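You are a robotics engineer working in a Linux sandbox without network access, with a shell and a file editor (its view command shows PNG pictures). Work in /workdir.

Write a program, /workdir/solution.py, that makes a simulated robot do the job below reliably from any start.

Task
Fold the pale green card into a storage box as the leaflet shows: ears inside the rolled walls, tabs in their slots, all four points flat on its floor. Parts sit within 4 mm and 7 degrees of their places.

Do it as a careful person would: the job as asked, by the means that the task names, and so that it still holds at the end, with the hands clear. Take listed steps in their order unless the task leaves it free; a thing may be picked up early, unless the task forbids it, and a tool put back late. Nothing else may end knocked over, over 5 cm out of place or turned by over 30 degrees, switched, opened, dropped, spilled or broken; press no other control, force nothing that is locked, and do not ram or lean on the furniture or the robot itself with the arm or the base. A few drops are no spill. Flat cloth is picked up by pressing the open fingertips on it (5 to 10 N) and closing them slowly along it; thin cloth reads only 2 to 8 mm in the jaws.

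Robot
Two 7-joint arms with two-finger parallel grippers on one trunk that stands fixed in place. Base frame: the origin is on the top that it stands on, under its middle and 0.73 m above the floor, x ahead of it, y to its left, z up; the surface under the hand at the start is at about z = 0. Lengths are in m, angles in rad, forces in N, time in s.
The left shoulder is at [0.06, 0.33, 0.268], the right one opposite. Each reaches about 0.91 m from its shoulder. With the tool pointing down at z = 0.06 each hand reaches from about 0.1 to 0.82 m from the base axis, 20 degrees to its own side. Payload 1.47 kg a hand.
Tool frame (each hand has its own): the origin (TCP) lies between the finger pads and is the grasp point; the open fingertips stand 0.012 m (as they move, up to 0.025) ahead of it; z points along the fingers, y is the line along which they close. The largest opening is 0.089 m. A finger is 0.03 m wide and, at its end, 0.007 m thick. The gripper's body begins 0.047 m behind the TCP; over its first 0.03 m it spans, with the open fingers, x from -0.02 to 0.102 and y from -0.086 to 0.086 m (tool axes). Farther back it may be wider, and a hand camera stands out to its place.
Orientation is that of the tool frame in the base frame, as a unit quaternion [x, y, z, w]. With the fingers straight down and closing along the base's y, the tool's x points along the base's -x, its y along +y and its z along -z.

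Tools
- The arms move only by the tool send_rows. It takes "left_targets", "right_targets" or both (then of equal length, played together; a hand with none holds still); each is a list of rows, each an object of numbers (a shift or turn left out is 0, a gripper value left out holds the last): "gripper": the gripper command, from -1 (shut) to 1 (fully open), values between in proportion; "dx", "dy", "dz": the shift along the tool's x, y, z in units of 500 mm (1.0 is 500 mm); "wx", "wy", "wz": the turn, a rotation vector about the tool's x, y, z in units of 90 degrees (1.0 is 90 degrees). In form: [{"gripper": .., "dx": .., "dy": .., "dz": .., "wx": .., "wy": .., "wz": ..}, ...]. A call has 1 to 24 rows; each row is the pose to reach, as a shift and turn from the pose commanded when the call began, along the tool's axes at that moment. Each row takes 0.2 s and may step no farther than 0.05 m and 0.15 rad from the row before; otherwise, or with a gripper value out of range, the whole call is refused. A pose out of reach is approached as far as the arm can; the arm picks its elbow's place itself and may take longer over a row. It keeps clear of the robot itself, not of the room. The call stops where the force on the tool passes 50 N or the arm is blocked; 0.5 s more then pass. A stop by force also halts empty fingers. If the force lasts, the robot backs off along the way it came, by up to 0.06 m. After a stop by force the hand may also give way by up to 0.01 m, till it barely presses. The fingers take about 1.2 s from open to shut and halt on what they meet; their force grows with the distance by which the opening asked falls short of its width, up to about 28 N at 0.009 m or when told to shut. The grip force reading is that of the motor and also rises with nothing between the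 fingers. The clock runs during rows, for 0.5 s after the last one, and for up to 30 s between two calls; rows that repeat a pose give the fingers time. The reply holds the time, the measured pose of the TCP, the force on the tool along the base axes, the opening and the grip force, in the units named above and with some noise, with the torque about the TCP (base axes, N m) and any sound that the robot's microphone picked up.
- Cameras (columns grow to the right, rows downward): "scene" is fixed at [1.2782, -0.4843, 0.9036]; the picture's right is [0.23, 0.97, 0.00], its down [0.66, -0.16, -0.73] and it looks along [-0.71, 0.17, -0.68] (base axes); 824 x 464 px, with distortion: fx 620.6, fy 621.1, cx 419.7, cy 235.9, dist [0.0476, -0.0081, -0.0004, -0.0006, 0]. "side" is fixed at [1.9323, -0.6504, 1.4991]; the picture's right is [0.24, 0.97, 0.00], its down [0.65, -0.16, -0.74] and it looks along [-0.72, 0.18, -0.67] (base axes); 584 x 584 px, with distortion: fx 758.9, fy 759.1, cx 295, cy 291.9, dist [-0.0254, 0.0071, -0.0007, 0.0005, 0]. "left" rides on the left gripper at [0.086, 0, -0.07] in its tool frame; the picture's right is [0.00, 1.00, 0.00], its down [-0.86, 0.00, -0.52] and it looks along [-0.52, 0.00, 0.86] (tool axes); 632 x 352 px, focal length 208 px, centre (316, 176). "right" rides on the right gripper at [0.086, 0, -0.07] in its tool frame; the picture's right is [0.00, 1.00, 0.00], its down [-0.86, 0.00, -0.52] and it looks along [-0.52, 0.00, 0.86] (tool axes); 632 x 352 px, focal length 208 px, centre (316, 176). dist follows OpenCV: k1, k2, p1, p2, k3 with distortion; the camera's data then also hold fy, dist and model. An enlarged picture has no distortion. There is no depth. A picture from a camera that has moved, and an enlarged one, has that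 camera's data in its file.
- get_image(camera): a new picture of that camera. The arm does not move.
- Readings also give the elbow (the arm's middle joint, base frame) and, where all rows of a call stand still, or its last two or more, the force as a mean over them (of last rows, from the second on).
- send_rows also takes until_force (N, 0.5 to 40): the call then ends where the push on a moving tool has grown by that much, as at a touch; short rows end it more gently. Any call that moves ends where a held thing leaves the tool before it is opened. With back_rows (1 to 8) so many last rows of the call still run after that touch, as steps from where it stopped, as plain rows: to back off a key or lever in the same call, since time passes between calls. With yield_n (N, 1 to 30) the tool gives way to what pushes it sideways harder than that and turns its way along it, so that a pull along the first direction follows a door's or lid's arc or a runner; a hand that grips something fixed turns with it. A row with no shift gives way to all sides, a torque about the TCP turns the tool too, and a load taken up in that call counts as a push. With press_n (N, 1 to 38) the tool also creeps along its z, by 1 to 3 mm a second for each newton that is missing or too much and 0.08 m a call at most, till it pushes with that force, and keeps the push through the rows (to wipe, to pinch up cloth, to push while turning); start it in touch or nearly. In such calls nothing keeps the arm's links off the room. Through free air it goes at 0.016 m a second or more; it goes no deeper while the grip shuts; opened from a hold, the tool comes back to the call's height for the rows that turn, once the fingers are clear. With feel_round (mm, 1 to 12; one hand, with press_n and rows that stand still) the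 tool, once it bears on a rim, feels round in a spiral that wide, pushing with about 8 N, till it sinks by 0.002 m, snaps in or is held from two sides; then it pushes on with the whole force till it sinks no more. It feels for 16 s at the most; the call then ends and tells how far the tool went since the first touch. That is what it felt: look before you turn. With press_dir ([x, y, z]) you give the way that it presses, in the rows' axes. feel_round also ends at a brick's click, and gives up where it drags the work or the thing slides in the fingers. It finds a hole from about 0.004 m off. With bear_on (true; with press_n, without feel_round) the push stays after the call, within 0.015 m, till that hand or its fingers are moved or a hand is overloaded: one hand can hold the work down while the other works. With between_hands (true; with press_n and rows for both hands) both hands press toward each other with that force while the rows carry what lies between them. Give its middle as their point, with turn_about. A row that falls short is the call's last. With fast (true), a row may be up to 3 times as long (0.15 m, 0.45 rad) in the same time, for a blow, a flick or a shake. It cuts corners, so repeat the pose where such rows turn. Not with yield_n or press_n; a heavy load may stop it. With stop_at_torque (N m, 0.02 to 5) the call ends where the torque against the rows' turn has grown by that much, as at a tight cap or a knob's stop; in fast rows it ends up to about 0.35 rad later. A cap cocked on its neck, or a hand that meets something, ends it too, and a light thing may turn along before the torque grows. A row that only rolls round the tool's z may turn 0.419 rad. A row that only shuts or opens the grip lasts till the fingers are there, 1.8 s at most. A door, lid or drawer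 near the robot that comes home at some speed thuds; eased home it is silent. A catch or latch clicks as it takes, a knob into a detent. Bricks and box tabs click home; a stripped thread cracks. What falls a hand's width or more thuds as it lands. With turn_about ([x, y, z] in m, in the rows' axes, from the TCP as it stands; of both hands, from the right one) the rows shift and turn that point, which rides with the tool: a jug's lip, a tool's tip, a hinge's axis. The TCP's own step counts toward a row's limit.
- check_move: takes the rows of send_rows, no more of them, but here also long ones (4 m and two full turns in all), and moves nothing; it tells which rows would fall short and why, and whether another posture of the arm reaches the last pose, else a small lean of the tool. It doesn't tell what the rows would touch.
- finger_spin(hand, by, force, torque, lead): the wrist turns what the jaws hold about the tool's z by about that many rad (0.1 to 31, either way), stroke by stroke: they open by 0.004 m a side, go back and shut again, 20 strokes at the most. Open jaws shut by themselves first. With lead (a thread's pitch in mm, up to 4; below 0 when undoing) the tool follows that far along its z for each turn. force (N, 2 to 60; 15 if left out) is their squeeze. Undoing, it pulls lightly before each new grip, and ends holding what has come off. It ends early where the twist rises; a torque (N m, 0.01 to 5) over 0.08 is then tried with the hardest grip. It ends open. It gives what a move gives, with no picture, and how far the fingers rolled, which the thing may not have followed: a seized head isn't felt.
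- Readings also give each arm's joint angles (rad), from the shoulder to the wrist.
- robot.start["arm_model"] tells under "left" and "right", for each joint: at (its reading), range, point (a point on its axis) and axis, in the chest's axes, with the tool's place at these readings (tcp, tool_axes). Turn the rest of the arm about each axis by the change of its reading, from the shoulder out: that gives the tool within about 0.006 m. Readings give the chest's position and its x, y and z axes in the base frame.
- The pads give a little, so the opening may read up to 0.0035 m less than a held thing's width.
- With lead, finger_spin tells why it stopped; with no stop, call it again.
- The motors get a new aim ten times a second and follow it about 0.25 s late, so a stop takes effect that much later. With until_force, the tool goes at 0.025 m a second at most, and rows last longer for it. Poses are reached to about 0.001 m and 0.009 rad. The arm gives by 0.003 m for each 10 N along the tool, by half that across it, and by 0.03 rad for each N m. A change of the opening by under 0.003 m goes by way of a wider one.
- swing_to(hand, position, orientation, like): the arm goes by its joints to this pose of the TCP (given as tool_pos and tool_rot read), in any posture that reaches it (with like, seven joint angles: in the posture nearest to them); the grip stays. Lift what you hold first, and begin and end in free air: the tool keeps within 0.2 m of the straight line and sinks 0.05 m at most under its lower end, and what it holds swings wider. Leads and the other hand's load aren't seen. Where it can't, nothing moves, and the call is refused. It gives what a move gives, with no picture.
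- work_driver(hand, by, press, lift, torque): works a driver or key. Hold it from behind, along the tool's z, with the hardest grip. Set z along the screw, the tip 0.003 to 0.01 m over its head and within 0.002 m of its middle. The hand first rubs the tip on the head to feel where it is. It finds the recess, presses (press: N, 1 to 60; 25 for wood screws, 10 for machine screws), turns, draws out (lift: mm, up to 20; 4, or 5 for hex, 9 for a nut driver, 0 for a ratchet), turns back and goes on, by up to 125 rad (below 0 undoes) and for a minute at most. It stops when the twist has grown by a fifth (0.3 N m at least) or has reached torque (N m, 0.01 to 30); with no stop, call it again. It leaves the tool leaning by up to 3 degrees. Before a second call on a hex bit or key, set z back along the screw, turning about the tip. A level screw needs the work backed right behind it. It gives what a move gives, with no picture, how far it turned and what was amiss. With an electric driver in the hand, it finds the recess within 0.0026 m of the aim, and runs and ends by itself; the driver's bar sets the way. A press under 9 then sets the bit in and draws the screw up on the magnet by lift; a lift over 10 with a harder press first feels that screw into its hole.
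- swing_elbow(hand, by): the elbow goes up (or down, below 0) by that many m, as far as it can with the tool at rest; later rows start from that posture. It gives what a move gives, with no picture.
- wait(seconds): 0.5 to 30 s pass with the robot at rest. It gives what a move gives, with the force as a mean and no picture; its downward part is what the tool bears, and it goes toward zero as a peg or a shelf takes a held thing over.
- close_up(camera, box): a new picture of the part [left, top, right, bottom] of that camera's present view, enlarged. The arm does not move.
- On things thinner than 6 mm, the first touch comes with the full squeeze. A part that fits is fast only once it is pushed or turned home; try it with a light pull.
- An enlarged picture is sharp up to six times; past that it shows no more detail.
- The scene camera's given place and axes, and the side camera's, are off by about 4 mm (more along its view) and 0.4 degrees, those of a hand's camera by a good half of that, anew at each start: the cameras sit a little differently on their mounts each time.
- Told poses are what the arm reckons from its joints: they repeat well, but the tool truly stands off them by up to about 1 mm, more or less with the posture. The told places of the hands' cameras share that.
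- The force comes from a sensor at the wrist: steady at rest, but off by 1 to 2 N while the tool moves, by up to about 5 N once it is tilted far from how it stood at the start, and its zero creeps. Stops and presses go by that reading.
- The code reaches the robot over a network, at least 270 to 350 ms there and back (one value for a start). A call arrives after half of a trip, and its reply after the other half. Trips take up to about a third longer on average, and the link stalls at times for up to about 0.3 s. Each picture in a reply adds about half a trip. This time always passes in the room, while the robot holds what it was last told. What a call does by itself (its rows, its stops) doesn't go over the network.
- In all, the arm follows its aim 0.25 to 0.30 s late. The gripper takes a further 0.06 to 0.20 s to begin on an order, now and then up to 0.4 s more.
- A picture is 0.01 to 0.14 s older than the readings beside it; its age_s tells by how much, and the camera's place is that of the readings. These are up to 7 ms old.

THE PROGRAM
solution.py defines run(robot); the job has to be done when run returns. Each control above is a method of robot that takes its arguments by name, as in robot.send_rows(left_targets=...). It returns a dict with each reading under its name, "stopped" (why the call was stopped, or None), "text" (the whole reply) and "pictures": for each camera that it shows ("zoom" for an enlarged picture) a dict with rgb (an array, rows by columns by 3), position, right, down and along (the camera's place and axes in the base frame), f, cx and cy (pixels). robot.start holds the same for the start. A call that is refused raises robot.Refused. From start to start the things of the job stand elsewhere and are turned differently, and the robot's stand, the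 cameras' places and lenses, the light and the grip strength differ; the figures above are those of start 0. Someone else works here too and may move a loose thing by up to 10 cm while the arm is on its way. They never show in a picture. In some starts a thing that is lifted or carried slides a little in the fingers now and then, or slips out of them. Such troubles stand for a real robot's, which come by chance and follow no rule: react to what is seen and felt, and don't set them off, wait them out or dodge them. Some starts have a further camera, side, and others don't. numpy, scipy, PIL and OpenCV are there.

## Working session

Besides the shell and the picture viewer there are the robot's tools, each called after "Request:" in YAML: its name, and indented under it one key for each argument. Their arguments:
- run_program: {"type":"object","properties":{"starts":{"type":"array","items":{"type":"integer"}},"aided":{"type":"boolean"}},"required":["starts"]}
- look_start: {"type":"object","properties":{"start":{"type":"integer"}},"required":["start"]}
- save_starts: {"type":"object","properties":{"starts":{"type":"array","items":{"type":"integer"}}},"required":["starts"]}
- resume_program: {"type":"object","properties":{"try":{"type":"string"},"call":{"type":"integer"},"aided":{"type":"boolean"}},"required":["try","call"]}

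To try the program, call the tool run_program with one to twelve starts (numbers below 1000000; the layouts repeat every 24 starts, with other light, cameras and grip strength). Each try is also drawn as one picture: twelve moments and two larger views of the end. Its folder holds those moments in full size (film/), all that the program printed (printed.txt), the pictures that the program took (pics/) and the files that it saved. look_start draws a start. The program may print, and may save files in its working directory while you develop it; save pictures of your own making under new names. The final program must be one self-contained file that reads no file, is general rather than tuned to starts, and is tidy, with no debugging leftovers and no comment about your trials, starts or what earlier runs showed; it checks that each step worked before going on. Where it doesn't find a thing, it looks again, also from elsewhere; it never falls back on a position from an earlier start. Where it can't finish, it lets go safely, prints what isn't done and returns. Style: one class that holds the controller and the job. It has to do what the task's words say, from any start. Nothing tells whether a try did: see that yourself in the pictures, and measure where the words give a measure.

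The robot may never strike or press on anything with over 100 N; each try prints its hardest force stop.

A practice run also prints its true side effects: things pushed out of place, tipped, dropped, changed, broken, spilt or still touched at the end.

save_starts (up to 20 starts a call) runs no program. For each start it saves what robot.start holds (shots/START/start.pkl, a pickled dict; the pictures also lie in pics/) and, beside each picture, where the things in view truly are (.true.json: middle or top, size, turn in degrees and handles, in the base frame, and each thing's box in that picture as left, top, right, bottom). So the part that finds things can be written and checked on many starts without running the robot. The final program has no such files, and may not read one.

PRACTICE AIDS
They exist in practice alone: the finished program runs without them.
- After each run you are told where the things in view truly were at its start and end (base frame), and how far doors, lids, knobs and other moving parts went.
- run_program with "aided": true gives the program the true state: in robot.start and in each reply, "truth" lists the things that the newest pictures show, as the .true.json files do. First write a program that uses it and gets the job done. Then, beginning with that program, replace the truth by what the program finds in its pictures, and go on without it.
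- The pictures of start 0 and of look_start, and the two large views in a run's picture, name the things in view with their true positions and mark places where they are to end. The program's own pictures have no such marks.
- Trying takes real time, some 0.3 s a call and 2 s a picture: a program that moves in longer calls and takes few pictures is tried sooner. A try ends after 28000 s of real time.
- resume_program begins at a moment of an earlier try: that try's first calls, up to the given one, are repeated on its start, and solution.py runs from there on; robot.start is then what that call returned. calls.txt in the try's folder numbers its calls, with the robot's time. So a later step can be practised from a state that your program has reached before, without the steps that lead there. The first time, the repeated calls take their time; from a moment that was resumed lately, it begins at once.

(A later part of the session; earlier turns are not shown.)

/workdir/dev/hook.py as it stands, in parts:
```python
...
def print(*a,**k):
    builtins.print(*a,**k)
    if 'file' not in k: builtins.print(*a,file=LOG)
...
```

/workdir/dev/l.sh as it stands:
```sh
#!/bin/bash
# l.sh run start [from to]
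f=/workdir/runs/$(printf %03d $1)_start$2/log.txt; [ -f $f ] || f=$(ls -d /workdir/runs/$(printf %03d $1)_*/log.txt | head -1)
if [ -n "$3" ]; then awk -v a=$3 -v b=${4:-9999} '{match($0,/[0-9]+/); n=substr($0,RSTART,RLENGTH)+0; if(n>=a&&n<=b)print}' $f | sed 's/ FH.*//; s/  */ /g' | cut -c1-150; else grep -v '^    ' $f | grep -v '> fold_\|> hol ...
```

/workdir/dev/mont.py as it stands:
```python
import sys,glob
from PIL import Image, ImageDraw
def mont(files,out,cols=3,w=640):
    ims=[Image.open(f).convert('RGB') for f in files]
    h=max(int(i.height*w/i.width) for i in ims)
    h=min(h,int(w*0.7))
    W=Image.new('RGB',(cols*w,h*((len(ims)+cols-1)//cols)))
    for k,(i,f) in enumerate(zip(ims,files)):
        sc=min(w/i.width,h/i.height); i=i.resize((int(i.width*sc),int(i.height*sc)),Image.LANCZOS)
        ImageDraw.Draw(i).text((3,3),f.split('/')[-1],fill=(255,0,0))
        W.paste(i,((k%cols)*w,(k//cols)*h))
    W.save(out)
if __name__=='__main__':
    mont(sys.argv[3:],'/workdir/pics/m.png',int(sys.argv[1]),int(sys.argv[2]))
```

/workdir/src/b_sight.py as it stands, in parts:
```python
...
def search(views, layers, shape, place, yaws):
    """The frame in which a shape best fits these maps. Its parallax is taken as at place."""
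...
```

```bash
cd /workdir && dev/l.sh 61 54 | head -40; dev/l.sh 61 54 18 50; echo; dev/l.sh 61 37 | head -24; dev/l.sh 61 37 44 70
```

```text
{'layout': 6}
[7] > calibrate []
[17 t41] calibrate q[0.99, 0.61, 1.0, 0.98, 0.98] [0. 0. 0. 0.] mount [-2.6  2.4 -2.   0.2 -0.1 -0. ] card [   2.4  -83.8 -135. ] err [-1.5 -0.1 -0.2] 
[17] > drag [array([ 575.8, -254.9,  363. ])]
[27 t68] look q[0.99] [0. 0. 0. 0.] card [ -44.9 -132.1 -135.4] err [-1.4 -0.  -0.3] 
[27] > drag [array([ 575.8, -254.9,  363. ])]
  <33> stops so far: 1, the hardest at 50 N | stopped in row 3 (right hand): the force on the tool passed its limit at 50 N (the readings are from after the stop); the commanded pose is now the measur
[33] !! drag: the right arm fell short of its aim (stopped in row 3 (right hand): the force on the tool passed its limit at 50 N (the readings are from after the stop); the commanded pose is now the m
GAVE UP
END 35  [0. 0. 0. 0.]
 [18] r tip [29.1 -0.2 34. ] err [-0.2 -0.2 0.3] F [ 0.6 0.2 -0.3] o 0.0
 [19] r tip [29.7 -0. 33.7] err [ 0.1 -0.1 0.1] F [ 0.7 0.3 -0.4] o 0.0
 [20] r tip [29.7 0.2 12.9] err [0.2 0.1 0.3] F [ 0.9 0.1 -0.2] o 0.0
 [21] r tip [29.8 0.4 4.9] err [0. 0. 0.] F [0.7 0.1 0.1] o 0.0
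 [22] r tip [41.4 -0.9 3.8] err [-0.1 -0.9 1.6] F [-4. 0.4 5.8] o 0.0
 [23] r tip [104. -0.2 18.7] err [ 0.2 -0.3 0.1] F [ 0.4 0.1 -0.3] o 0.0
 [24] r tip [ 35.7 0. 157.3] err [-0.9 -0. 0. ] F [ 0.1 0.1 -0.8] o 0.0
 [25] r tip [ -0.2 0.2 191.3] err [-0.4 0.2 0.3] F [ 0.4 0.2 -0.5] o 0.0
 [26] r tip [ -0.3 0.2 191.2] err [-0.4 0.2 0.2] F [ 0.7 0.2 -0.6] o 0.0
[27 t68] look q[0.99] [0. 0. 0. 0.] card [ -44.9 -132.1 -135.4] err [-1.4 -0. -0.3] 
[27] > drag [array([ 575.8, -254.9, 363. ])]
 [28] r tip [-0.4 29.3 33.4] err [-0.4 -0.1 -0.3] F [ 0.6 0.1 -0.2] o 0.0
 [29] r tip [-0.4 29.3 33.6] err [-0.4 -0.1 -0.1] F [ 0.7 0.3 -0.3] o 0.0
 [30] r tip [-0.2 29.4 12.6] err [-0.1 -0.1 -0.1] F [ 0.7 -0.1 -0.6] o 0.0
 [31] r tip [ 0.7 29.5 5.1] err [0. 0. 0.] F [ 0.4 0.4 -0.1] o 0.0
 [32] r tip [ 1.2 41.3 4.1] err [ 1.2 -0.1 1.8] F [ 0.5 -1.3 4. ] o 0.0
 <33> stops so far: 1, the hardest at 50 N | stopped in row 3 (right hand): the force on the tool passed its limit at 50 N (the readings are from afte
[33] !! drag: the right arm fell short of its aim (stopped in row 3 (right hand): the force on the tool passed its limit at 50 N (the readings are fro
 [35] snap fail 
END 35 [0. 0. 0. 0.]

{'layout': 13}
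[8] > calibrate []
[18 t42] calibrate q[0.98, 0.53, 0.97, 1.0, 0.96] [0. 0. 0. 0.] mount [-0.5  2.1 -2.1 -0.3 -0.1 -0. ] card [   4.6  -85.1 -134.9] err [ 0.9 -1.  -0. ] 
[18] > drag [array([338.1, 513.3, 447.1])]
[29 t72] look q[0.97] [0. 0. 0. 0.] card [ -42.1 -132.1 -134.7] err [ 0.8 -1.2 -0.1] 
[29] > drag [array([338.1, 513.3, 447.1])]
[39 t92] look q[0.97] [0. 0. 0. 0.] card [   5.  -179.7 -134.9] err [ 1.  -1.2 -0. ] 
  <40> left hand out of reach, approached as far as the arm can: row 1
[46 t104] look q[0.06, 0.99, 1.0] [0. 0. 0. 0.] card [   4.5 -179.8 -134.9] err [ 1.3 -0.8 -0. ] 
[46] > drag [array([357.1, 446.9, 447. ])]
[56 t124] look q[0.98] [0. 0. 0. 0.] card [ -11.9 -163.  -134.7] err [ 0.8 -1.1 -0.1] 
[56] > drag [array([357.1, 446.9, 447. ])]
  <62> stops so far: 1, the hardest at 50 N | stopped in row 14 (left hand): the force on the tool passed its limit at 50 N (the readings are from after the stop); the commanded pose is now the measur
[62] !! drag: the left arm fell short of its aim (stopped in row 14 (left hand): the force on the tool passed its limit at 50 N (the readings are from after the stop); the commanded pose is now the me
[62] !! fold_flap: the left arm fell short of its aim (stopped in row 14 (left hand): the force on the tool passed its limit at 50 N (the readings are from after the stop); the commanded pose is now t
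Trouble: the left arm fell short of its aim (stopped in row 14 (left hand): the force on the tool passed its limit at 50 N (the readings are from after the stop); the commanded pose is now the measure
  <63> left hand out of reach, approached as far as the arm can: row 1 | stops so far: 1, the hardest at 50 N
  <64> stops so far: 1, the hardest at 50 N
  <65> stops so far: 1, the hardest at 50 N
  <66> stops so far: 1, the hardest at 50 N
  <67> stops so far: 1, the hardest at 50 N
  <69> stops so far: 1, the hardest at 50 N
  <70> stops so far: 1, the hardest at 50 N
[71 t159] look q[0.03, 0.98, 1.0] [0. 0. 0. 0.] card [  32.1 -117.9 -134.7] err [ 1.3 -0.9  0. ] 
 [44] l tip [ 0. 0.4 190.8] err [-0. 0.6 -0.2] F [-0.1 -0.1 -0.3] o 0.0
 [45] l tip [ -0.3 -0.4 190.9] err [-0.2 -0.5 -0.1] F [ 0.2 -0.1 0.1] o 0.0
[46 t104] look q[0.06, 0.99, 1.0] [0. 0. 0. 0.] card [ 4.5 -179.8 -134.9] err [ 1.3 -0.8 -0. ] 
[46] > fold_flap [0]
[46] > drag [array([357.1, 446.9, 447. ])]
 [47] l tip [ -0.7 -29.3 33.9] err [-0.6 0.1 0.2] F [-0. 0.2 -0.1] o 0.0
 [48] l tip [ 0.4 -29.7 33.9] err [ 0.4 -0.2 0.2] F [-0.1 0.1 -0.2] o 0.0
 [49] l tip [ 0.2 -29.3 12.4] err [ 0.3 0.2 -0.3] F [-0.2 0.1 -0.2] o 0.0
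 [50] l tip [ 0.3 -29.2 5.7] err [0. 0. 0.] F [-0. 0.3 0.3] o 0.0
 [51] l tip [ 0.9 -39.1 4.5] err [1. 2.2 1.6] F [0. 5.6 7.4] o 0.0
 [52] l tip [ 0. -59. 18.8] err [ 0.1 -0.4 0.1] F [ 0. 0. -0.2] o 0.0
 [53] l tip [ 0.1 -37. 157.1] err [ 0.1 -0.6 -0.3] F [-0. 0.4 -0.1] o 0.0
 [54] l tip [ 0.2 -0.1 190.7] err [ 0.1 -0.2 -0.3] F [ 0.1 0.1 -0.1] o 0.0
 [55] l tip [ -0. -0.3 190.5] err [ 0. -0.2 -0.5] F [0.1 0. 0. ] o 0.0
[56 t124] look q[0.98] [0. 0. 0. 0.] card [ -11.9 -163. -134.7] err [ 0.8 -1.1 -0.1] 
[56] > drag [array([357.1, 446.9, 447. ])]
 [57] l tip [-29.1 -0.6 33.5] err [ 0.3 -0.5 -0.2] F [ 0.1 -0.1 0. ] o 0.0
 [58] l tip [-29.9 -0.2 33.8] err [-0.5 -0.2 0.1] F [0.2 0. 0.1] o 0.0
 [59] l tip [-29.7 -0.7 12.4] err [-0.2 -0.6 -0.2] F [ 0.1 -0.1 -0.2] o 0.0
 [60] l tip [-29.7 -0.2 5.5] err [0. 0. 0.] F [ 0.2 -0.2 0.4] o 0.0
 [61] l tip [-40.4 -1.3 4.5] err [ 1. -1.2 1.7] F [3.9 0.1 5.2] o 0.0
 <62> stops so far: 1, the hardest at 50 N | stopped in row 14 (left hand): the force on the tool passed its limit at 50 N (the readings are from afte
[62] !! drag: the left arm fell short of its aim (stopped in row 14 (left hand): the force on the tool passed its limit at 50 N (the readings are from
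[62] !! fold_flap: the left arm fell short of its aim (stopped in row 14 (left hand): the force on the tool passed its limit at 50 N (the readings are
 <63> left hand out of reach, approached as far as the arm can: row 1 | stops so far: 1, the hardest at 50 N
 <64> stops so far: 1, the hardest at 50 N
 [64] l tip [-99.1 -1.3 9.6] err [ 0.7 -1.1 0.2] F [ 0.3 -0.1 -0.2] o 44.8
 <65> stops so far: 1, the hardest at 50 N
 [65] l tip [-99. 0.9 158.4] err [0.7 1. 0.1] F [0.4 0. 0.1] o 44.8
 <66> stops so far: 1, the hardest at 50 N
 [66] l tip [ 0.3 0.6 191.4] err [0.3 0.8 0.4] F [-0.1 0.1 0.2] o 0.0
 <67> stops so far: 1, the hardest at 50 N
 [67] l tip [ 0.4 0.7 191.5] err [0.3 0.7 0.5] F [ 0. 0. -0.2] o 0.0
 <69> stops so far: 1, the hardest at 50 N
 [69] l tip [ 1.1 0.2 190.7] err [ 1. 0.2 -0.3] F [ 0.1 0.1 -0.2] o 0.0
 <70> stops so far: 1, the hardest at 50 N
 [70] l tip [ -0.4 -0.5 191.6] err [-0.5 -0.5 0.6] F [ 0.1 0.1 -0.1] o 0.0
```

```bash
cd /workdir && for r in 55 57 58; do python dev/walls.py $r 2>&1 | grep -A1 "<d [0-4]\.\|<d 1[3-9]\.\|<d 2[0-9]" | cut -c1-210; done; echo; dev/l.sh 61 105 | sed -n 18,60p
```

```text
   f  <d 3.5 6> 20,15 27,74 24,55 |R 35,79 54,119 K 81,99 <seat 3.9 16> 92,89 <seat 3.5 19> 96,85 94,85
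   b  <d 3.7 4> 20,16 25,77 23,58 |R 31,85 47,128 K 83,98 <seat 4.4 16> 86,95 <seat 3.6 20> 94,87 94,86 91,88
   END 454 l:89,92,87,?,89,? r:89,94,86,?,89,89 b:89,91,88,? f:89,92,87,? [88. 88. 88. 88.]
--
   l  <d 4.5 6> 28,15 23,81 22,56 |R 32,80 72,96 73,105 <seat 4.8 18> 74,104 K <seat 1.1 19> 96,85 97,85 93,86
   r  <d 6.3 6> 30,15 23,82 23,57 20,44 |R 37,80 76,93 h K h 86,96 <seat 2.9 19> 95,86 <seat 3.0 23> 97,84 96,85
   f  <d 4.7 4> 26,16 28,75 25,55 |R 35,79 55,116 K 81,99 h <seat 3.2 16> 95,86 <seat 2.8 21> 96,84 94,85
   b  <d 3.1 5> 20,15 27,75 24,55 |R 35,79 51,123 79,101 K <seat 3.7 17> 87,94 <seat 3.2 20> 94,87 92,87
   END 507 l:89,91,88,?,89,89 r:89,94,86,?,?,89 b:89,92,87,? f:89,91,88,? [88. 88. 88. 88.]
--
   f  <d 4.9 4> 24,15 30,72 26,53 |R 38,78 58,114 K 82,99 <seat 3.6 17> 93,87 <seat 3.3 20> 95,86 93,86
   END 479 l:89,92,88,?,89,89 r:89,92,87,?,89,? b:89,92,87,? f:89,93,86,? [88. 88. 88. 88.]
     <d 2.0 4> -20,-14 -90,-16 
    [137] !! crease_flap: the left arm fell short of its aim (out of reach)
--
     <d 2.2 5> -7,-96 
    [126] !! crease_flap: the left arm fell short of its aim (stopped in row 20 (left hand): the force on the tool passed its limit at 52 N (the readings are from after the s
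--
   f  <d 1.7 4> 25,12 28,74 28,55 |R 40,75 66,107 K 85,96 <seat 4.5 18> 87,94 <seat 3.4 20> 95,86 95,85 94,86
     <d 7.9 4> 21,15 
--
   b  <d 15.8 6> 24,18 21,81 19,61 |R 28,87 46,128 K 81,100 <seat 4.4 16> 85,95 <seat 3.6 19> 94,87 94,86 92,87
   END 574 l:89,93,87,?,89,89 r:89,92,87,?,?,89 b:89,92,87,? f:89,92,88,? [88. 88. 88. 88.]
--
   l  <d 15.3 4> 15,28 21,83 20,61 |R 29,87 51,124 h 73,110 <seat 5.6 17> 73,110 <seat 5.8 18> 74,109 <seat 5.8 17> 74,109 <seat 5.6 17> 74,109 <seat 5.5 17> 73,110 K <seat 3.3 18> 99,82 96,84
     <d 7.7 4> 30,15 21,83 
--
     <d 4.0 5> 22,16 
    [412] !! crease_flap: SLIP b
   f  <d 2.0 4> 26,20 18,84 20,67 |R 28,88 44,130 h K 84,97 <seat 3.5 18> 96,85 <seat 3.8 22> 96,84 94,85
     <d 3.9 5> 26,15 
    [552] !! crease_flap: SLIP a
   b  <d 2.8 5> 26,14 31,70 29,51 |R 41,73 68,104 K 84,97 <seat 3.8 18> 94,86 <seat 3.5 23> 95,86 93,86
   END 645 l:89,92,88,?,89,89 r:89,93,86,?,?,89 b:89,93,86,? f:89,92,88,? [88. 88. 88. 88.]

[122] > crease_flap [0]
depth 10.1 7
[145 t308] look q[0.97] [48.  0.  0.  0.] card [   1.6  -81.9 -135.2] err [-1.1  0.4 -0.1] l:44,?,?,?,82,84
[145] > roll_flap [0]
  <154> heard: click
seat 3.2 16
seat 2.6 24
[174 t360] look q[0.94] [88.  0.  0.  0.] card [   1.1  -81.6 -135.4] err [-0.9  0.5 -0.3] l:89,95,84,-88,82,84
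[174] > carry [array([381.1, 461.5, 273. ])]
[187 t395] look q[0.96] [88.  0.  0.  0.] card [  19.4 -147.    23.6] err [-0.3  0.7 -0.6] l:89,90,90,-88,82,84
[187] > carry [array([381.1, 461.5, 273. ])]
[197 t415] look q[0.92] [88.  0.  0.  0.] card [ 33.4 -99.3  44.6] err [-0.6  1.2 -0.4] l:89,87,92,-87,82,84
[205 t430] look q[0.72] [88.  0.  0.  0.] card [  31.5 -100.1   43.7] err [ 0.   2.8 -1.2] l:91,87,92,-90,82,84
  FH [-0.7 -1.3 11.2] q [ 1.   1.   0.1  1.4 -0.8 -0.  -0.9]
[272] !! fold_ears: an ear does not stand upright
[272] !! fold_flap: an ear does not stand upright
Trouble: an ear does not stand upright
  <273> left hand out of reach, approached as far as the arm can: row 1
[279 t608] look q[0.92] [88.  0.  0.  0.] card [ 34.1 -98.2  43.1] err [-0.4  0.4 -0.1] l:88,89,90,-86,82,84 r:0,0,?,?,0,84
[287 t623] look q[0.8] [88.  0.  0.  0.] card [ 34.  -98.7  43. ] err [-0.6  0.8 -0.3] l:90,89,90,-88,82,84 r:0,?,?,?,?,84
  FH [-0.3 -0.6 11.6] q [ 1.   1.   0.1  1.4 -0.9 -0.  -0.8]
[327] !! fold_ears: an ear does not stand upright
[327] !! fold_flap: an ear does not stand upright
Trouble: an ear does not stand upright
  <328> left hand out of reach, approached as far as the arm can: row 1
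[334 t742] look q[0.94] [88.  0.  0.  0.] card [ 35.4 -98.6  43.4] err [-0.5 -0.2  0. ] l:86,90,90,-84,82,84 r:0,0,?,?,0,84
[342 t757] look q[0.83] [88.  0.  0.  0.] card [ 35.  -99.2  43.2] err [-0.5  0.5 -0.2] l:87,91,88,-86,82,84 r:0,?,?,?,?,84
  FH [-1.1 -0.4 11.5] q [ 1.   1.   0.2  1.4 -1.   0.  -0.8]
[388 t868] fold_ears q[0.94] [88.  0.  0.  0.] ears [82. 82.] card [  35.2 -100.7   43.7] err [-0.8  0.9 -0.2] l:88,91,88,-86,82,84 r:0,?,?,?,83,84
[388] > pinch_point [2]
[403] !! pinch_point: the card is not between the fingers
[403] !! fold_flap: the card is not between the fingers
Trouble: the card is not between the fingers
  <404> left hand out of reach, approached as far as the arm can: row 1
[412 t920] look q[0.88] [88.  0.  0.  0.] card [ 36.6 -99.5  44.6] err [-0.9 -1.1  0.7] l:83,92,88,-81,82,84 r:0,0,?,?,83,84
[420 t935] look q[0.85] [88.  0.  0.  0.] card [  35.2 -100.7   43.7] err [-0.8  0.5 -0.2] l:85,92,88,-83,82,84 r:0,?,?,?,83,84
  FH [-1.4 -0.3 11.3] q [ 1.   1.   0.2  1.4 -1.   0.  -0.8]
[420] > pinch_point [2]
[437] > crease_flap [2]
depth 5.3 4
[458 t1012] look q[0.83] [88.  0. 48.  0.] card [ 34.8 -99.8  43.1] err [-0.2  0.5 -0.2] l:86,93,86,-84,82,84 r:56,?,44,-53,?,83
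[458] > roll_flap [2]
seat 5.0 18
```

```bash
cd /workdir && dev/l.sh 61 105 205 262; echo ...; dev/l.sh 61 105 342 403
```

```text
[205 t430] look q[0.72] [88. 0. 0. 0.] card [ 31.5 -100.1 43.7] err [ 0. 2.8 -1.2] l:91,87,92,-90,82,84
[205] > fold_ears [2]
[205] > fold_ear [2, -1, 147]
 [206] l tip [ 69.9 -115.3 59.9] err [-0.1 0.1 -0.1] F [0. 0.8 0.6] o 0.0
 [207] l tip [ 69.9 -115.4 60.3] err [0. 0.2 0.3] F [0.1 0.6 0.7] o 0.0
 [208] l tip [ 70.4 -115.3 6. ] err [0.4 0.3 0. ] F [0.4 0.9 0.6] o 0.0
 [209] l tip [ 70.1 -115.3 -0.3] err [0. 0. 0.] F [0.3 0.7 0.7] o 0.0
 [210] l tip [ 70. -111.8 -0.1] err [ 0. -0.2 0.4] F [-0.7 -0.2 1.7] o 0.0
 [211] l tip [ 70.6 -109.1 -0.4] err [ 0.7 -0.3 0.1] F [0.2 0.8 0.5] o 0.0
 [212] l tip [ 70.1 -108.6 -0.2] err [ 0.1 -0.6 0.3] F [ 1.3 -0.7 2.4] o 0.0
 [213] l tip [ 70.2 -107.4 -0.3] err [ 0.2 -0.2 0.2] F [0.5 0.9 0.5] o 0.0
 [214] l tip [ 70.6 -106.7 0. ] err [ 0.7 -0.3 0.5] F [0. 0.6 0.7] o 0.0
 [215] l tip [ 70.2 -105.9 -0.2] err [ 0.2 -0.2 0.3] F [ 0.9 -0.4 2. ] o 0.0
 [216] l tip [ 70.1 -105. -0.2] err [ 0.1 -0.2 0.3] F [-0.6 -0.3 0.8] o 0.0
 [217] l tip [ 70.6 -104.5 0.2] err [ 0.6 -0.4 0.7] F [-0.1 -1.4 0.4] o 0.0
 [218] l tip [ 70.7 -104.1 -0.2] err [ 0.7 -0.8 0.3] F [ 1.6 -2.4 0.7] o 0.0
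[218] edge [92.5 -0.3]
 [219] l tip [ 69.9 -101.7 17.9] err [-0.1 0.3 0.5] F [-0.1 0.6 0.6] o 0.0
 [220] l tip [ 70.1 -108.2 0.1] err [ 0.1 0.4 -0.1] F [0.3 0.8 0.6] o 0.0
 [221] l tip [ 70. -99.5 16.8] err [ 0.1 0.4 -0.3] F [0.4 0.8 0.3] o 0.0
 [223] l tip [ 70.6 -44.9 16.1] err [ 0.6 -0.2 -0.7] F [0. 0.7 0.4] o 0.0
 [224] l tip [ 69.9 -99.6 59.2] err [-0. 0.5 -0.5] F [0.2 0.5 0.6] o 0.0
[224] > fold_ear [2, 1, 147]
 [225] l tip [ 70. -98.9 157.2] err [-0. 1.2 0.6] F [0.4 0.8 0.6] o 0.0
 [226] l tip [ 70.3 116.4 59.3] err [ 0.3 0.9 -0.7] F [0.4 0.6 0.5] o 0.0
 [227] l tip [ 70.1 115.3 59.6] err [ 0. -0.2 -0.4] F [0.4 0.9 0.4] o 0.0
 [228] l tip [ 69.8 114.4 6. ] err [-0.2 -1. 0. ] F [0.1 0.9 0.5] o 0.0
 [229] l tip [ 70.5 115.3 -0.2] err [0. 0. 0.] F [0.5 0.7 0.4] o 0.0
 [230] l tip [ 69.8 111.4 -0.4] err [-0.3 -0.1 0. ] F [1.1 3. 1.7] o 0.0
 [231] l tip [ 70.3 109.4 -0.3] err [0.2 0.7 0.1] F [2. 3.9 0.8] o 0.0
 [232] l tip [ 70.2 109. -0.3] err [0.1 1. 0.1] F [2.7 5.6 1.2] o 0.0
[232] edge [94. -0.2]
 [233] l tip [ 70.4 103.5 17.5] err [0.3 0.3 0. ] F [1.9 4.2 1.3] o 0.0
 [234] l tip [ 69.7 109.5 0.2] err [-0.4 -0.4 -0.1] F [0.3 0.9 0.4] o 0.0
 [235] l tip [ 70. 100.8 16.9] err [-0.1 -0.3 -0.3] F [1.2 3.6 1.1] o 0.0
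 [237] l tip [69.9 44. 17.1] err [-0.1 -0.5 0.2] F [0. 0.9 1.1] o 0.0
 [238] l tip [69.8 99.4 59.9] err [-0.3 -0.5 0.1] F [0.1 0.5 0.3] o 0.0
 [239] l tip [ 70. 99.9 156.5] err [-0.1 0. -0.1] F [0.5 0.4 0.2] o 0.0
 [240] l tip [ 20.4 -0.3 191.2] err [ 0.3 -0.3 0.2] F [0.4 0.8 0.7] o 0.0
 [241] l tip [ 20.3 -0.3 191.3] err [ 0.4 -0.2 0.3] F [0.4 0.5 0.4] o 0.0
[242] > fold_ear [2, -1, np.int64(147)]
 [243] l tip [ 69.5 -111.5 60.3] err [-0.4 0.1 0.3] F [0.4 0.8 0.5] o 0.0
 [244] l tip [ 69.8 -111.6 59.5] err [-0.1 -0.2 -0.5] F [0.3 0.6 0.5] o 0.0
 [245] l tip [ 70.2 -112.1 15. ] err [ 0.3 -0.7 -1. ] F [ 0.1 -0. 0.7] o 0.0
 [247] l tip [ 69.7 -45.1 16.5] err [-0.2 -0.7 -0.5] F [0.5 0.7 0.7] o 0.0
 [248] l tip [ 69.8 -99.8 60. ] err [-0.1 0.1 0. ] F [0. 0.9 0.5] o 0.0
 [249] l tip [ 69.8 -100.4 156.1] err [-0.2 -0.4 -0.5] F [0.1 0.5 0.7] o 0.0
 [250] l tip [ 20.3 -0.4 191.3] err [ 0.2 -0.4 0.3] F [0.2 0.5 0.9] o 0.0
 [251] l tip [ 19.1 -0.1 190.3] err [-1. -0.1 -0.7] F [0.2 0.4 0.7] o 0.0
[252] > fold_ear [2, -1, np.int64(147)]
 [253] l tip [ 69. -111.5 58.9] err [-0.8 -0.1 -1.1] F [0.2 0.6 0.6] o 0.0
 [254] l tip [ 70. -111.5 60.2] err [-0.1 -0. 0.2] F [0.2 0.7 0.6] o 0.0
 [255] l tip [ 70.3 -111.9 16. ] err [ 0.2 -0.4 0. ] F [0.3 0.9 0.5] o 0.0
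 [257] l tip [ 70.3 -44.8 17.5] err [ 0.2 -0.3 0.5] F [0.5 0.6 0.5] o 0.0
 [258] l tip [ 70. -99.9 60.2] err [-0.1 0.1 0.2] F [0.3 0.5 0.4] o 0.0
 [259] l tip [ 69.8 -99.7 156.9] err [-0.3 0.3 0.3] F [-0.2 0.6 0.5] o 0.0
 [260] l tip [ 20.3 0.4 190.8] err [ 0.3 0.5 -0.2] F [0.2 0.3 0.7] o 0.0
 [261] l tip [ 19.3 -0.2 191. ] err [-0.7 -0.2 0. ] F [0.2 0.3 0.6] o 0.0
[262] > fold_ear [2, -1, np.int64(147)]
...
[342 t757] look q[0.83] [88. 0. 0. 0.] card [ 35. -99.2 43.2] err [-0.5 0.5 -0.2] l:87,91,88,-86,82,84 r:0,?,?,?,?,84
[342] > fold_ears [2]
[342] > fold_ear [2, -1, 147]
 [343] l tip [ 70.2 -114.6 59.9] err [ 0.2 0.8 -0.1] F [0.2 0.4 0.3] o 0.0
 [344] l tip [ 70. -115.8 60.2] err [-0.1 -0.3 0.2] F [0.1 0.5 0.5] o 0.0
 [345] l tip [ 70.5 -116.5 5.5] err [ 0.5 -0.9 -0.5] F [0.2 0.8 0.3] o 0.0
 [346] l tip [ 70.4 -116.7 -0.2] err [0. 0. 0.] F [0.4 0.7 0.5] o 0.0
 [347] l tip [ 70.1 -112.2 -0.3] err [ 0.1 -0.7 0.1] F [0.2 1.8 1.4] o 0.0
 [348] l tip [ 70.4 -109.3 -0.2] err [ 0.5 -0.5 0.2] F [0. 0.7 0.5] o 0.0
 [349] l tip [ 70.6 -108.8 -0.4] err [ 0.7 -0.8 0. ] F [-0. -0.9 2.2] o 0.0
[349] edge [94. -0.2]
 [350] l tip [ 70. -103.5 17. ] err [ 0.1 -0.1 -0.5] F [-0.1 0.6 0.4] o 0.0
 [351] l tip [ 70.3 -110.8 0.1] err [ 0.3 -0.7 -0.2] F [0.3 0.8 0.4] o 0.0
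 [352] l tip [ 69.8 -101.8 16.4] err [-0.2 -0.5 -0.8] F [0.4 1.1 0.7] o 0.0
 [354] l tip [ 70. -45.3 16.7] err [ 0.1 -0.6 -0.2] F [0.1 0.6 0.9] o 0.0
 [355] l tip [ 70.2 -100.9 59.5] err [ 0.2 -0.8 -0.3] F [0.1 0.6 0.6] o 0.0
 [356] l tip [ 70.2 -99.6 156.3] err [ 0.2 0.5 -0.3] F [0.1 0.6 0.4] o 0.0
 [357] l tip [ 20.6 -0.9 191. ] err [ 0.6 -0.7 0. ] F [0.2 0.3 0.4] o 0.0
 [358] l tip [ 20. 0.5 191.1] err [-0.1 0.4 0.1] F [0.2 0.9 0.6] o 0.0
[359] > fold_ear [2, -1, np.int64(147)]
 [360] l tip [ 69.3 -110.3 59.2] err [-0.6 1.1 -0.8] F [0. 0.6 0.9] o 0.0
 [361] l tip [ 70.7 -111.9 59.7] err [ 0.6 -0.2 -0.3] F [0.1 0.7 0.6] o 0.0
 [362] l tip [ 70.6 -112.5 16.7] err [ 0.6 -0.9 0.7] F [0.3 0.2 0.9] o 0.0
 [364] l tip [ 70.8 -44.5 16.9] err [ 0.8 0.1 -0.1] F [-0.1 0.6 0.6] o 0.0
 [365] l tip [ 70.5 -100. 60.8] err [0.4 0.1 0.8] F [-0.1 1.3 0.7] o 0.0
 [366] l tip [ 69.5 -99.6 156.6] err [-0.6 0.5 0. ] F [-0.4 0.6 0.2] o 0.0
 [367] l tip [ 20.2 -0.2 190.7] err [ 0. -0.2 -0.3] F [0.4 0.5 0.6] o 0.0
 [368] l tip [ 20.1 -0.2 190.9] err [ 0.1 -0.3 -0.1] F [0.3 0.6 0.6] o 0.0
[369] > fold_ear [2, -1, np.int64(147)]
 [370] l tip [ 69.7 -115.6 59.8] err [-0.3 -0.1 -0.2] F [0.1 0.6 0.5] o 0.0
 [371] l tip [ 69.7 -115.8 60. ] err [-0.3 -0.2 0. ] F [0.1 0.7 0.4] o 0.0
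 [372] l tip [ 70.4 -115.5 5.8] err [ 0.4 0. -0.2] F [0.1 0.7 0.7] o 0.0
 [373] l tip [ 69.5 -115.2 -0.2] err [0. 0. 0.] F [0.1 0.5 0.6] o 0.0
 [374] l tip [ 70. -111.4 -0.3] err [0. 0.1 0.1] F [-0.7 0.6 1.2] o 0.0
 [375] l tip [ 70.2 -108.8 0.1] err [ 0.3 -0.1 0.5] F [-0.1 0.5 0.5] o 0.0
 [376] l tip [ 70.4 -108.4 -0.1] err [ 0.5 -0.5 0.3] F [-0.2 -0.9 2.1] o 0.0
 [377] l tip [ 69.8 -107.2 -0.2] err [-0.2 -0. 0.2] F [ 0.4 -0.1 0.4] o 0.0
 [378] l tip [ 69.8 -106.9 -0.1] err [-0.1 -0.5 0.3] F [-0.2 -2. 0.8] o 0.0
[378] edge [92.3 -0.2]
 [379] l tip [ 70.3 -101.5 17.8] err [0.3 0.3 0.3] F [ 1.2 -2. 1.2] o 0.0
 [380] l tip [ 69.8 -108. 0. ] err [-0.1 0.4 -0.3] F [-0.1 0.4 0.8] o 0.0
 [381] l tip [ 69.8 -99.6 16.9] err [-0.2 0. -0.3] F [-0. -1. 0.6] o 0.0
 [383] l tip [ 70.1 -44.6 16.9] err [0.1 0. 0. ] F [-0.1 0.6 1.3] o 0.0
 [384] l tip [ 70.2 -99.3 59.7] err [ 0.2 0.7 -0.1] F [0.2 0.6 0.3] o 0.0
 [385] l tip [ 70.3 -99.4 157. ] err [0.3 0.6 0.4] F [0.5 0.6 0.3] o 0.0
 [386] l tip [ 20.4 0.2 190.3] err [ 0.3 0.3 -0.7] F [-0.1 0.5 0.4] o 0.0
 [387] l tip [ 19.4 0.5 191.2] err [-0.5 0.5 0.2] F [0. 0.6 0.6] o 0.0
[388 t868] fold_ears q[0.94] [88. 0. 0. 0.] ears [82. 82.] card [ 35.2 -100.7 43.7] err [-0.8 0.9 -0.2] l:88,91,88,-86,82,84 r:0,?,?,?,83,84
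[388] > pinch_point [2]
 [389] l tip [223.6 5.1 59.5] err [-1.4 1.4 -0.5] F [0.1 0.7 0.7] o 0.0
 [390] l tip [225.7 3.2 59.9] err [ 0.7 -0.2 -0.1] F [0.2 0.5 0.7] o 0.0
 [391] l tip [225.1 3.1 5.3] err [ 0.1 -0.3 -0.7] F [0.2 0.6 0.2] o 0.0
 [392] l tip [225.2 3.4 -0.3] err [0. 0. 0.] F [0. 0.6 0.6] o 0.0
 [393] l tip [221. 3.4 -0.3] err [0. 0. 0.2] F [-1.6 1.3 2.4] o 0.0
 [394] l tip [218.8 2.9 0.3] err [ 0.6 -0.5 0.8] F [0.2 0.8 0.5] o 0.0
 [395] l tip [218.3 3. -0.2] err [ 0.9 -0.4 0.3] F [1.4 0.5 1.5] o 0.0
[395] edge [203.6 -0.3]
 [396] l tip [194. 2.9 35.3] err [ 0.4 -0.5 -0.4] F [0.1 0.5 0.6] o 0.0
 [397] l tip [223.5 3.3 24.5] err [ 1. -0.1 -0.2] F [0. 0.7 0.6] o 0.0
 [398] l tip [222.9 3.6 46.9] err [0.4 0.3 0.3] F [0.2 0.8 0.4] o 0.0
 [399] l tip [179.6 -0.5 50.1] err [ 0.6 -0.4 -0. ] F [0.1 0.7 0.7] o 60.5
 [400] l tip [178.9 -0.3 50.4] err [-0.1 -0.2 0.3] F [-0.1 0.9 0.5] o 60.5
 [401] l tip [176.2 -0.2 6.2] err [ 0.2 -0.1 0.1] F [-0.1 0.6 0.5] o 60.5
 [402] l tip [128.2 -0.1 12.9] err [-0.2 -0.1 -0.2] F [-0.2 0.5 0.6] o 60.5
 [403] l tip [156.2 0.4 13.6] err [-0.7 0.5 0.6] F [0.2 0.7 0.5] o 0.0
[403] !! pinch_point: the card is not between the fingers
[403] !! fold_flap: the card is not between the fingers
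```

```bash
cd /workdir && cat > dev/edges.py <<'E'
import re,glob,sys,numpy as np
rows=[]
for f in sorted(glob.glob('runs/05[5-9]_*/log.txt')+glob.glob('runs/06*_*/log.txt')):
    L=open(f).read().split('\n'); seq=[]
    for i,l in enumerate(L):
        m=re.match(r'\s+\[(\d+)\] [lr] tip \[([^\]]*)\] err \[([^\]]*)\] F \[([^\]]*)\]',l)
        if m: seq.append([np.array(m.group(k).split(),float) for k in (2,3,4)])
        if '> fold_ear ' in l or '> pinch' in l: seq=[]
        if '  edge' in l and seq:
            k=[j for j,s in enumerate(seq) if 4<s[0][2]<8]
            if not k: continue
            k=k[0]; t=seq[k][0]; d=np.array([1,0,0]) if t[0]>180 else np.array([0,np.sign(t[1]),0])
            if t[0]<180 and abs(t[0]-70)>4: continue
            F0=seq[k][2]; steps=[((s[2]-F0)@d,(s[2]-F0)[2]) for s in seq[k+2:]]
            nxt=[x for x in L[i+1:i+3] if ' tip ' in x][0]; m=re.search(r'F \[([^\]]*)\]',nxt); Fn=(np.array(m.group(1).split(),float)-F0)@d
            rows.append((f,steps,Fn,t[0]>180))
print(len(rows))
last=np.array([r[1][-1] for r in rows]); mid=np.array([s for r in rows for s in r[1][1:-1]])
def hist(a):
    pe=np.arange(-1,6.1,.5); le=np.arange(-.75,3.8,.5)
    H=np.histogram2d(np.clip(a[:,1],-.7,3.7),np.clip(a[:,0],-.9,5.9),[le,pe])[0].astype(int)
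    print('lift\\push',' '.join('%4.1f'%p for p in pe[:-1]))
    for l,h in zip(le,H): print('%8.2f '%l,' '.join('%4d'%x for x in h))
hist(last); hist(mid)
for r in rows:
    p,l=r[1][-1]
    if p-max(l,0)<1.2: print(r[0][5:17],'pt' if r[3] else 'ear',' '.join('%.1f/%.1f'%s for s in r[1]),'next %.1f'%r[2])
E
python dev/edges.py | cut -c1-170 | head -90
```

```text
262
lift\push -1.0 -0.5  0.0  0.5  1.0  1.5  2.0  2.5  3.0  3.5  4.0  4.5  5.0  5.5
   -0.75     0    0    1    0    1    0    3    7    4    3    1    0    0    0
   -0.25     0    3    6    0    0    2   16   48   22    8    3    3    0    0
    0.25     0    0    2    0    0    1    8   20    8    2    0    2    0    0
    0.75     0    0    0    0    1    2    7   20    2    2    0    0    0    0
    1.25     0    0    0    0    5    5    1   11    1    3    2    1    1    0
    1.75     0    0    0    0    3    6    3    1    1    0    1    0    0    1
    2.25     0    0    0    0    0    0    1    1    1    1    0    0    0    0
    2.75     0    0    0    0    0    0    0    0    0    0    1    0    0    0
    3.25     0    0    0    0    0    0    0    0    2    0    0    0    0    1
lift\push -1.0 -0.5  0.0  0.5  1.0  1.5  2.0  2.5  3.0  3.5  4.0  4.5  5.0  5.5
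   -0.75     1   11   30   11    6    4    5    2    0    0    0    0    0    0
   -0.25     1   79  213   27   24   22   23    8    0    0    0    0    0    0
    0.25     3   17   31    9    3    5    8    3    2    0    0    0    0    0
    0.75     1    2    3    1   21   10    4    1    0    0    0    0    0    0
    1.25     2    4    3    5   45   33    7    7    0    0    0    0    0    0
    1.75     0    0    0    0    8   21    2    1    0    0    0    0    0    0
    2.25     0    0    1    0    0    2    1    0    0    0    0    0    0    0
    2.75     0    0    0    0    0    0    0    0    0    0    0    0    0    0
    3.25     0    0    0    0    0    0    0    0    0    0    0    0    0    0
055_start10/ pt 0.7/0.8 0.4/-0.3 1.9/1.5 0.3/-0.2 0.1/-0.3 1.8/1.5 0.2/0.1 0.2/-0.3 1.8/1.3 next 1.0
055_start27/ ear -0.6/1.6 1.5/0.1 2.4/1.4 next 1.7
055_start29/ ear -1.0/1.2 0.1/0.1 0.1/0.1 1.6/1.9 next -0.4
055_start32/ pt -1.1/0.6 0.4/-0.1 1.3/1.4 next 1.3
055_start35/ ear -1.0/1.1 -0.1/-0.1 1.4/1.7 next -0.2
055_start37/ pt -0.9/1.6 1.7/1.8 next 1.4
055_start46/ pt -1.2/1.6 -0.3/0.3 2.0/0.9 next 1.6
055_start46/ pt -0.9/1.1 -0.1/0.1 0.9/1.6 -0.6/0.7 -0.2/0.1 0.9/1.6 -0.1/0.6 0.0/0.2 -0.1/0.1 next -0.1
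055_start47/ ear -0.8/1.3 0.2/0.0 2.2/2.6 next 0.0
055_start47/ ear -0.8/1.1 0.1/0.1 0.1/0.0 0.1/-0.1 3.0/3.6 next 0.1
058_start25/ pt -1.1/2.4 0.2/0.1 1.5/1.6 next 1.1
058_start28/ ear -0.2/0.4 5.7/4.8 next 3.5
058_start28/ pt -0.2/0.3 0.2/0.0 1.3/1.5 0.3/0.1 0.1/-0.1 1.1/1.2 0.2/0.3 1.1/1.6 0.2/0.3 next 0.1
058_start33/ ear -0.4/0.2 3.1/2.7 next 2.5
058_start33/ pt -0.5/0.5 0.0/0.1 2.5/1.5 next 0.3
058_start36/ pt -0.2/-0.1 -0.2/0.0 0.0/0.0 1.2/1.2 0.2/0.3 -0.1/0.0 0.0/0.1 -0.1/-0.1 1.1/1.2 next 0.1
058_start36/ pt -0.1/0.7 0.1/0.0 0.0/0.0 0.1/0.0 -0.2/0.2 -0.1/-0.1 0.0/-0.1 -0.1/0.0 -0.3/-0.1 next 0.0
058_start37/ ear -0.5/0.7 1.4/1.5 2.0/2.1 next 0.2
058_start38/ ear 0.1/0.2 0.3/0.0 2.5/1.5 next 3.1
058_start38/ pt 0.3/0.0 0.6/0.3 0.9/0.8 -0.2/0.2 0.0/-0.1 0.2/-0.3 1.1/1.0 0.1/0.3 0.0/0.0 next -0.1
058_start38/ pt -0.5/0.6 0.2/0.0 0.2/-0.1 0.0/0.0 0.3/-0.3 0.3/-0.1 1.3/1.0 0.2/-0.3 0.3/-0.1 next 0.3
058_start43/ ear 0.4/0.1 4.1/3.2 next 3.2
058_start43/ pt -0.2/0.7 0.0/0.1 1.4/1.9 1.8/2.3 3.2/2.1 next 1.0
058_start51/ ear -0.4/1.5 0.0/0.1 0.0/-0.1 0.1/0.1 1.1/1.7 0.1/0.6 0.1/0.2 -0.1/0.0 0.1/0.1 next 0.0
061_start105 ear -0.2/0.4 2.8/2.3 next 2.5
061_start105 pt 0.0/-0.1 0.3/-0.4 1.3/1.2 0.3/0.3 0.2/-0.3 0.3/-0.5 1.2/0.8 -0.1/-0.1 0.1/-0.5 next 0.1
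061_start105 ear -1.0/1.1 0.1/0.2 1.7/1.9 next 0.2
061_start105 pt -1.8/2.2 0.0/0.3 1.2/1.3 next -0.1
061_start105 pt 0.2/0.1 0.4/0.4 1.8/1.9 0.6/0.0 1.8/1.9 0.8/0.6 2.4/1.6 2.7/1.6 next 1.2
061_start105 pt 0.4/0.0 0.4/0.3 0.5/0.0 1.8/1.4 0.6/-0.2 0.6/-0.5 0.5/-0.3 1.9/1.4 0.4/0.1 next 0.4
061_start118 ear -0.4/1.5 0.5/0.3 1.9/1.8 next 0.2
061_start118 ear 0.1/0.2 1.8/1.9 0.5/-0.1 0.1/-0.1 1.9/1.1 2.5/1.4 next 0.8
061_start118 ear -0.8/1.3 0.1/-0.2 -0.2/-0.1 0.0/-0.1 1.9/1.4 next 0.6
061_start118 pt 0.1/0.8 -0.2/0.0 -0.3/-0.1 0.2/-0.2 -0.1/0.1 -0.4/-0.1 0.0/0.0 1.0/1.4 -0.2/0.2 next -0.1
061_start118 pt -0.1/0.3 0.3/-0.1 0.0/0.0 -0.6/1.0 -0.1/0.2 -0.1/0.0 0.0/-0.3 1.1/1.0 0.1/0.5 next 0.1
061_start28/ ear -0.6/0.9 0.2/0.0 1.7/1.8 next 0.2
061_start28/ ear -0.4/0.4 0.2/-0.3 3.2/3.8 next 0.2
061_start28/ pt -0.4/0.9 -0.1/0.0 1.3/1.3 0.2/0.0 1.7/1.6 0.1/0.1 1.5/1.7 0.3/0.5 0.0/-0.2 next 0.1
061_start28/ pt 0.0/1.3 0.2/0.1 1.2/1.3 0.5/0.1 1.6/1.5 0.4/-0.2 1.8/1.8 -0.1/0.4 1.4/1.4 next 0.2
061_start28/ pt -1.0/1.2 0.0/0.2 1.4/1.9 next 0.8
061_start34/ pt -0.3/0.1 0.2/0.3 1.3/1.8 -0.1/0.5 1.5/2.0 -0.1/0.8 1.5/2.2 -0.3/0.5 1.1/2.0 next -0.1
061_start34/ pt 0.0/0.4 -0.4/0.0 1.2/1.4 -0.3/-0.2 1.5/1.6 -0.2/-0.1 1.3/1.6 -0.3/0.6 1.2/1.6 next -0.6
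061_start34/ pt 0.0/0.0 0.2/-0.1 -0.1/0.0 1.1/1.3 -0.5/0.2 -0.1/-0.2 1.2/1.7 -0.3/0.4 0.0/0.1 next 0.1
061_start34/ pt -0.4/0.5 1.6/2.0 1.7/2.2 -0.2/0.1 1.3/2.0 -0.3/-0.1 1.5/1.9 -0.7/0.5 1.4/2.1 next -0.2
061_start34/ pt 0.4/0.1 0.0/-0.6 1.4/1.2 -0.5/0.1 -0.3/-0.5 -0.1/-0.5 1.4/1.5 0.1/-0.4 1.9/1.4 next -0.1
061_start34/ pt -0.4/0.6 0.0/-0.2 1.8/2.0 0.3/-0.3 1.7/2.1 -0.1/-0.1 1.7/2.0 -0.1/0.2 1.8/2.0 next 0.1
061_start37/ ear -0.4/0.3 1.4/1.4 1.8/1.7 0.1/0.4 0.1/-0.1 1.5/1.3 2.3/1.9 next 3.1
061_start51/ ear 0.0/1.8 0.2/-0.1 1.4/-0.1 2.6/2.1 next 2.8
061_start51/ pt -1.3/1.7 0.4/0.0 0.2/-0.2 0.2/-0.3 1.9/1.2 next 1.4
061_start53/ ear 0.0/0.5 0.1/-0.1 2.3/2.0 next 2.6
061_start53/ pt -0.7/1.3 0.1/0.3 1.6/1.5 next 3.4
061_start97/ pt -0.1/-0.3 1.3/1.1 1.6/1.7 0.1/-0.1 0.0/-0.1 2.0/1.5 2.5/1.6 next 3.4
```

```bash
cd /workdir && cat dev/ov.py | head -40; ls runs/061_start105/pics | head -60 | tr '\n' ' '; grep -h "look q" runs/05[5-9]_*/log.txt runs/061*/log.txt | python -c "
import sys,re,numpy as np
E=[];Q=[]
for l in sys.stdin:
    m=re.search(r'q\[([^\]]*)\].*err \[([^\]]*)\]',l)
    if m: Q.append(float(m.group(1).split(',')[-1])); E.append(np.array(m.group(2).split(),float))
E=np.array(E);Q=np.array(Q); d=np.hypot(E[:,0],E[:,1])
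for lo,hi in ((0,.7),(.7,.8),(.8,.85),(.85,.9),(.9,.95),(.95,2)):
    k=(Q>=lo)&(Q<hi); print(lo,hi,k.sum(),np.percentile(d[k],[50,90,99]).round(1) if k.any() else '',np.percentile(abs(E[k,2]),[50,90,99]).round(1) if k.any() else '')
"
```

```text
"""ov.py run_dir call : overlay of the fit on the last hand picture before that call"""
import re,sys,glob,json,pickle,numpy as np
from PIL import Image
exec(open('/workdir/src/a_head.py').read()); exec(open('/workdir/src/b_sight.py').read())
def load(f):
    v=json.load(open(f.replace('.png','.json'))); v['rgb']=np.array(Image.open(f).convert('RGB')); return classify(v)
def draw(v,card,folds,mount,out,sc=2):
    im=cv2.resize(v['rgb'],None,fx=sc,fy=sc,interpolation=cv2.INTER_CUBIC)
    P=card_panels(card,folds)
    pts,n=outline(v,card,folds,mount)
    for u in project(v,pts,mount): cv2.circle(im,tuple(int(x) for x in (u+.5)*sc),1,(255,0,0),-1)
    Image.fromarray(im).save(out)
if __name__=='__main__':
    d='/workdir/runs/'+sys.argv[1]; S=pickle.load(open(d+'/states.pkl','rb'))
    for k,(pic,call) in enumerate(zip(sys.argv[2::2],sys.argv[3::2])):
        s=pickle.loads(S[int(call)]); v=load(glob.glob(f'{d}/pics/{int(pic):03d}_*.png')[0])
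        draw(v,s['card'],s['folds'],s['mount'],f'/workdir/pics/o{k}.png')
000_left.json 000_left.png 000_right.json 000_right.png 000_scene.json 000_scene.png 000_side.json 000_side.png 014_left.json 014_left.png 018_left.json 018_left.png 023_left.json 023_left.png 034_left.json 034_left.png 080_left.json 080_left.png 120_left.json 120_left.png 129_left.json 129_left.png 162_scene.json 162_scene.png 163_zoom.json 163_zoom.png 169_zoom.json 169_zoom.png 173_zoom.json 173_zoom.png 175_zoom.json 175_zoom.png 178_left.json 178_left.png 180_zoom.json 180_zoom.png 185_zoom.json 185_zoom.png 187_zoom.json 187_zoom.png 189_zoom.json 189_zoom.png 194_zoom.json 194_zoom.png 197_zoom.json 197_zoom.png 199_zoom.json 199_zoom.png 201_zoom.json 201_zoom.png 210_left.json 210_left.png 224_left.json 224_left.png 235_left.json 235_left.png 244_left.json 244_left.png 284_left.json 284_left.png 0 0.7 1 [0.8 0.8 0.8] [0.3 0.3 0.3]
0.7 0.8 8 [1.1 2.  2.7] [0.2 0.6 1.1]
0.8 0.85 26 [1.1 1.9 2.7] [0.2 0.3 0.4]
0.85 0.9 72 [1.4 2.2 2.6] [0.1 0.4 0.6]
0.9 0.95 161 [1.2 1.7 2.4] [0.1 0.3 0.6]
0.95 2 308 [1.1 1.9 2.7] [0.1 0.3 0.5]
```

```bash
cd /workdir && python dev/ov.py 061_start105 244 205 235 197 && python dev/mont.py 1 1100 pics/o0.png pics/o1.png
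```

```text
(no output)
```

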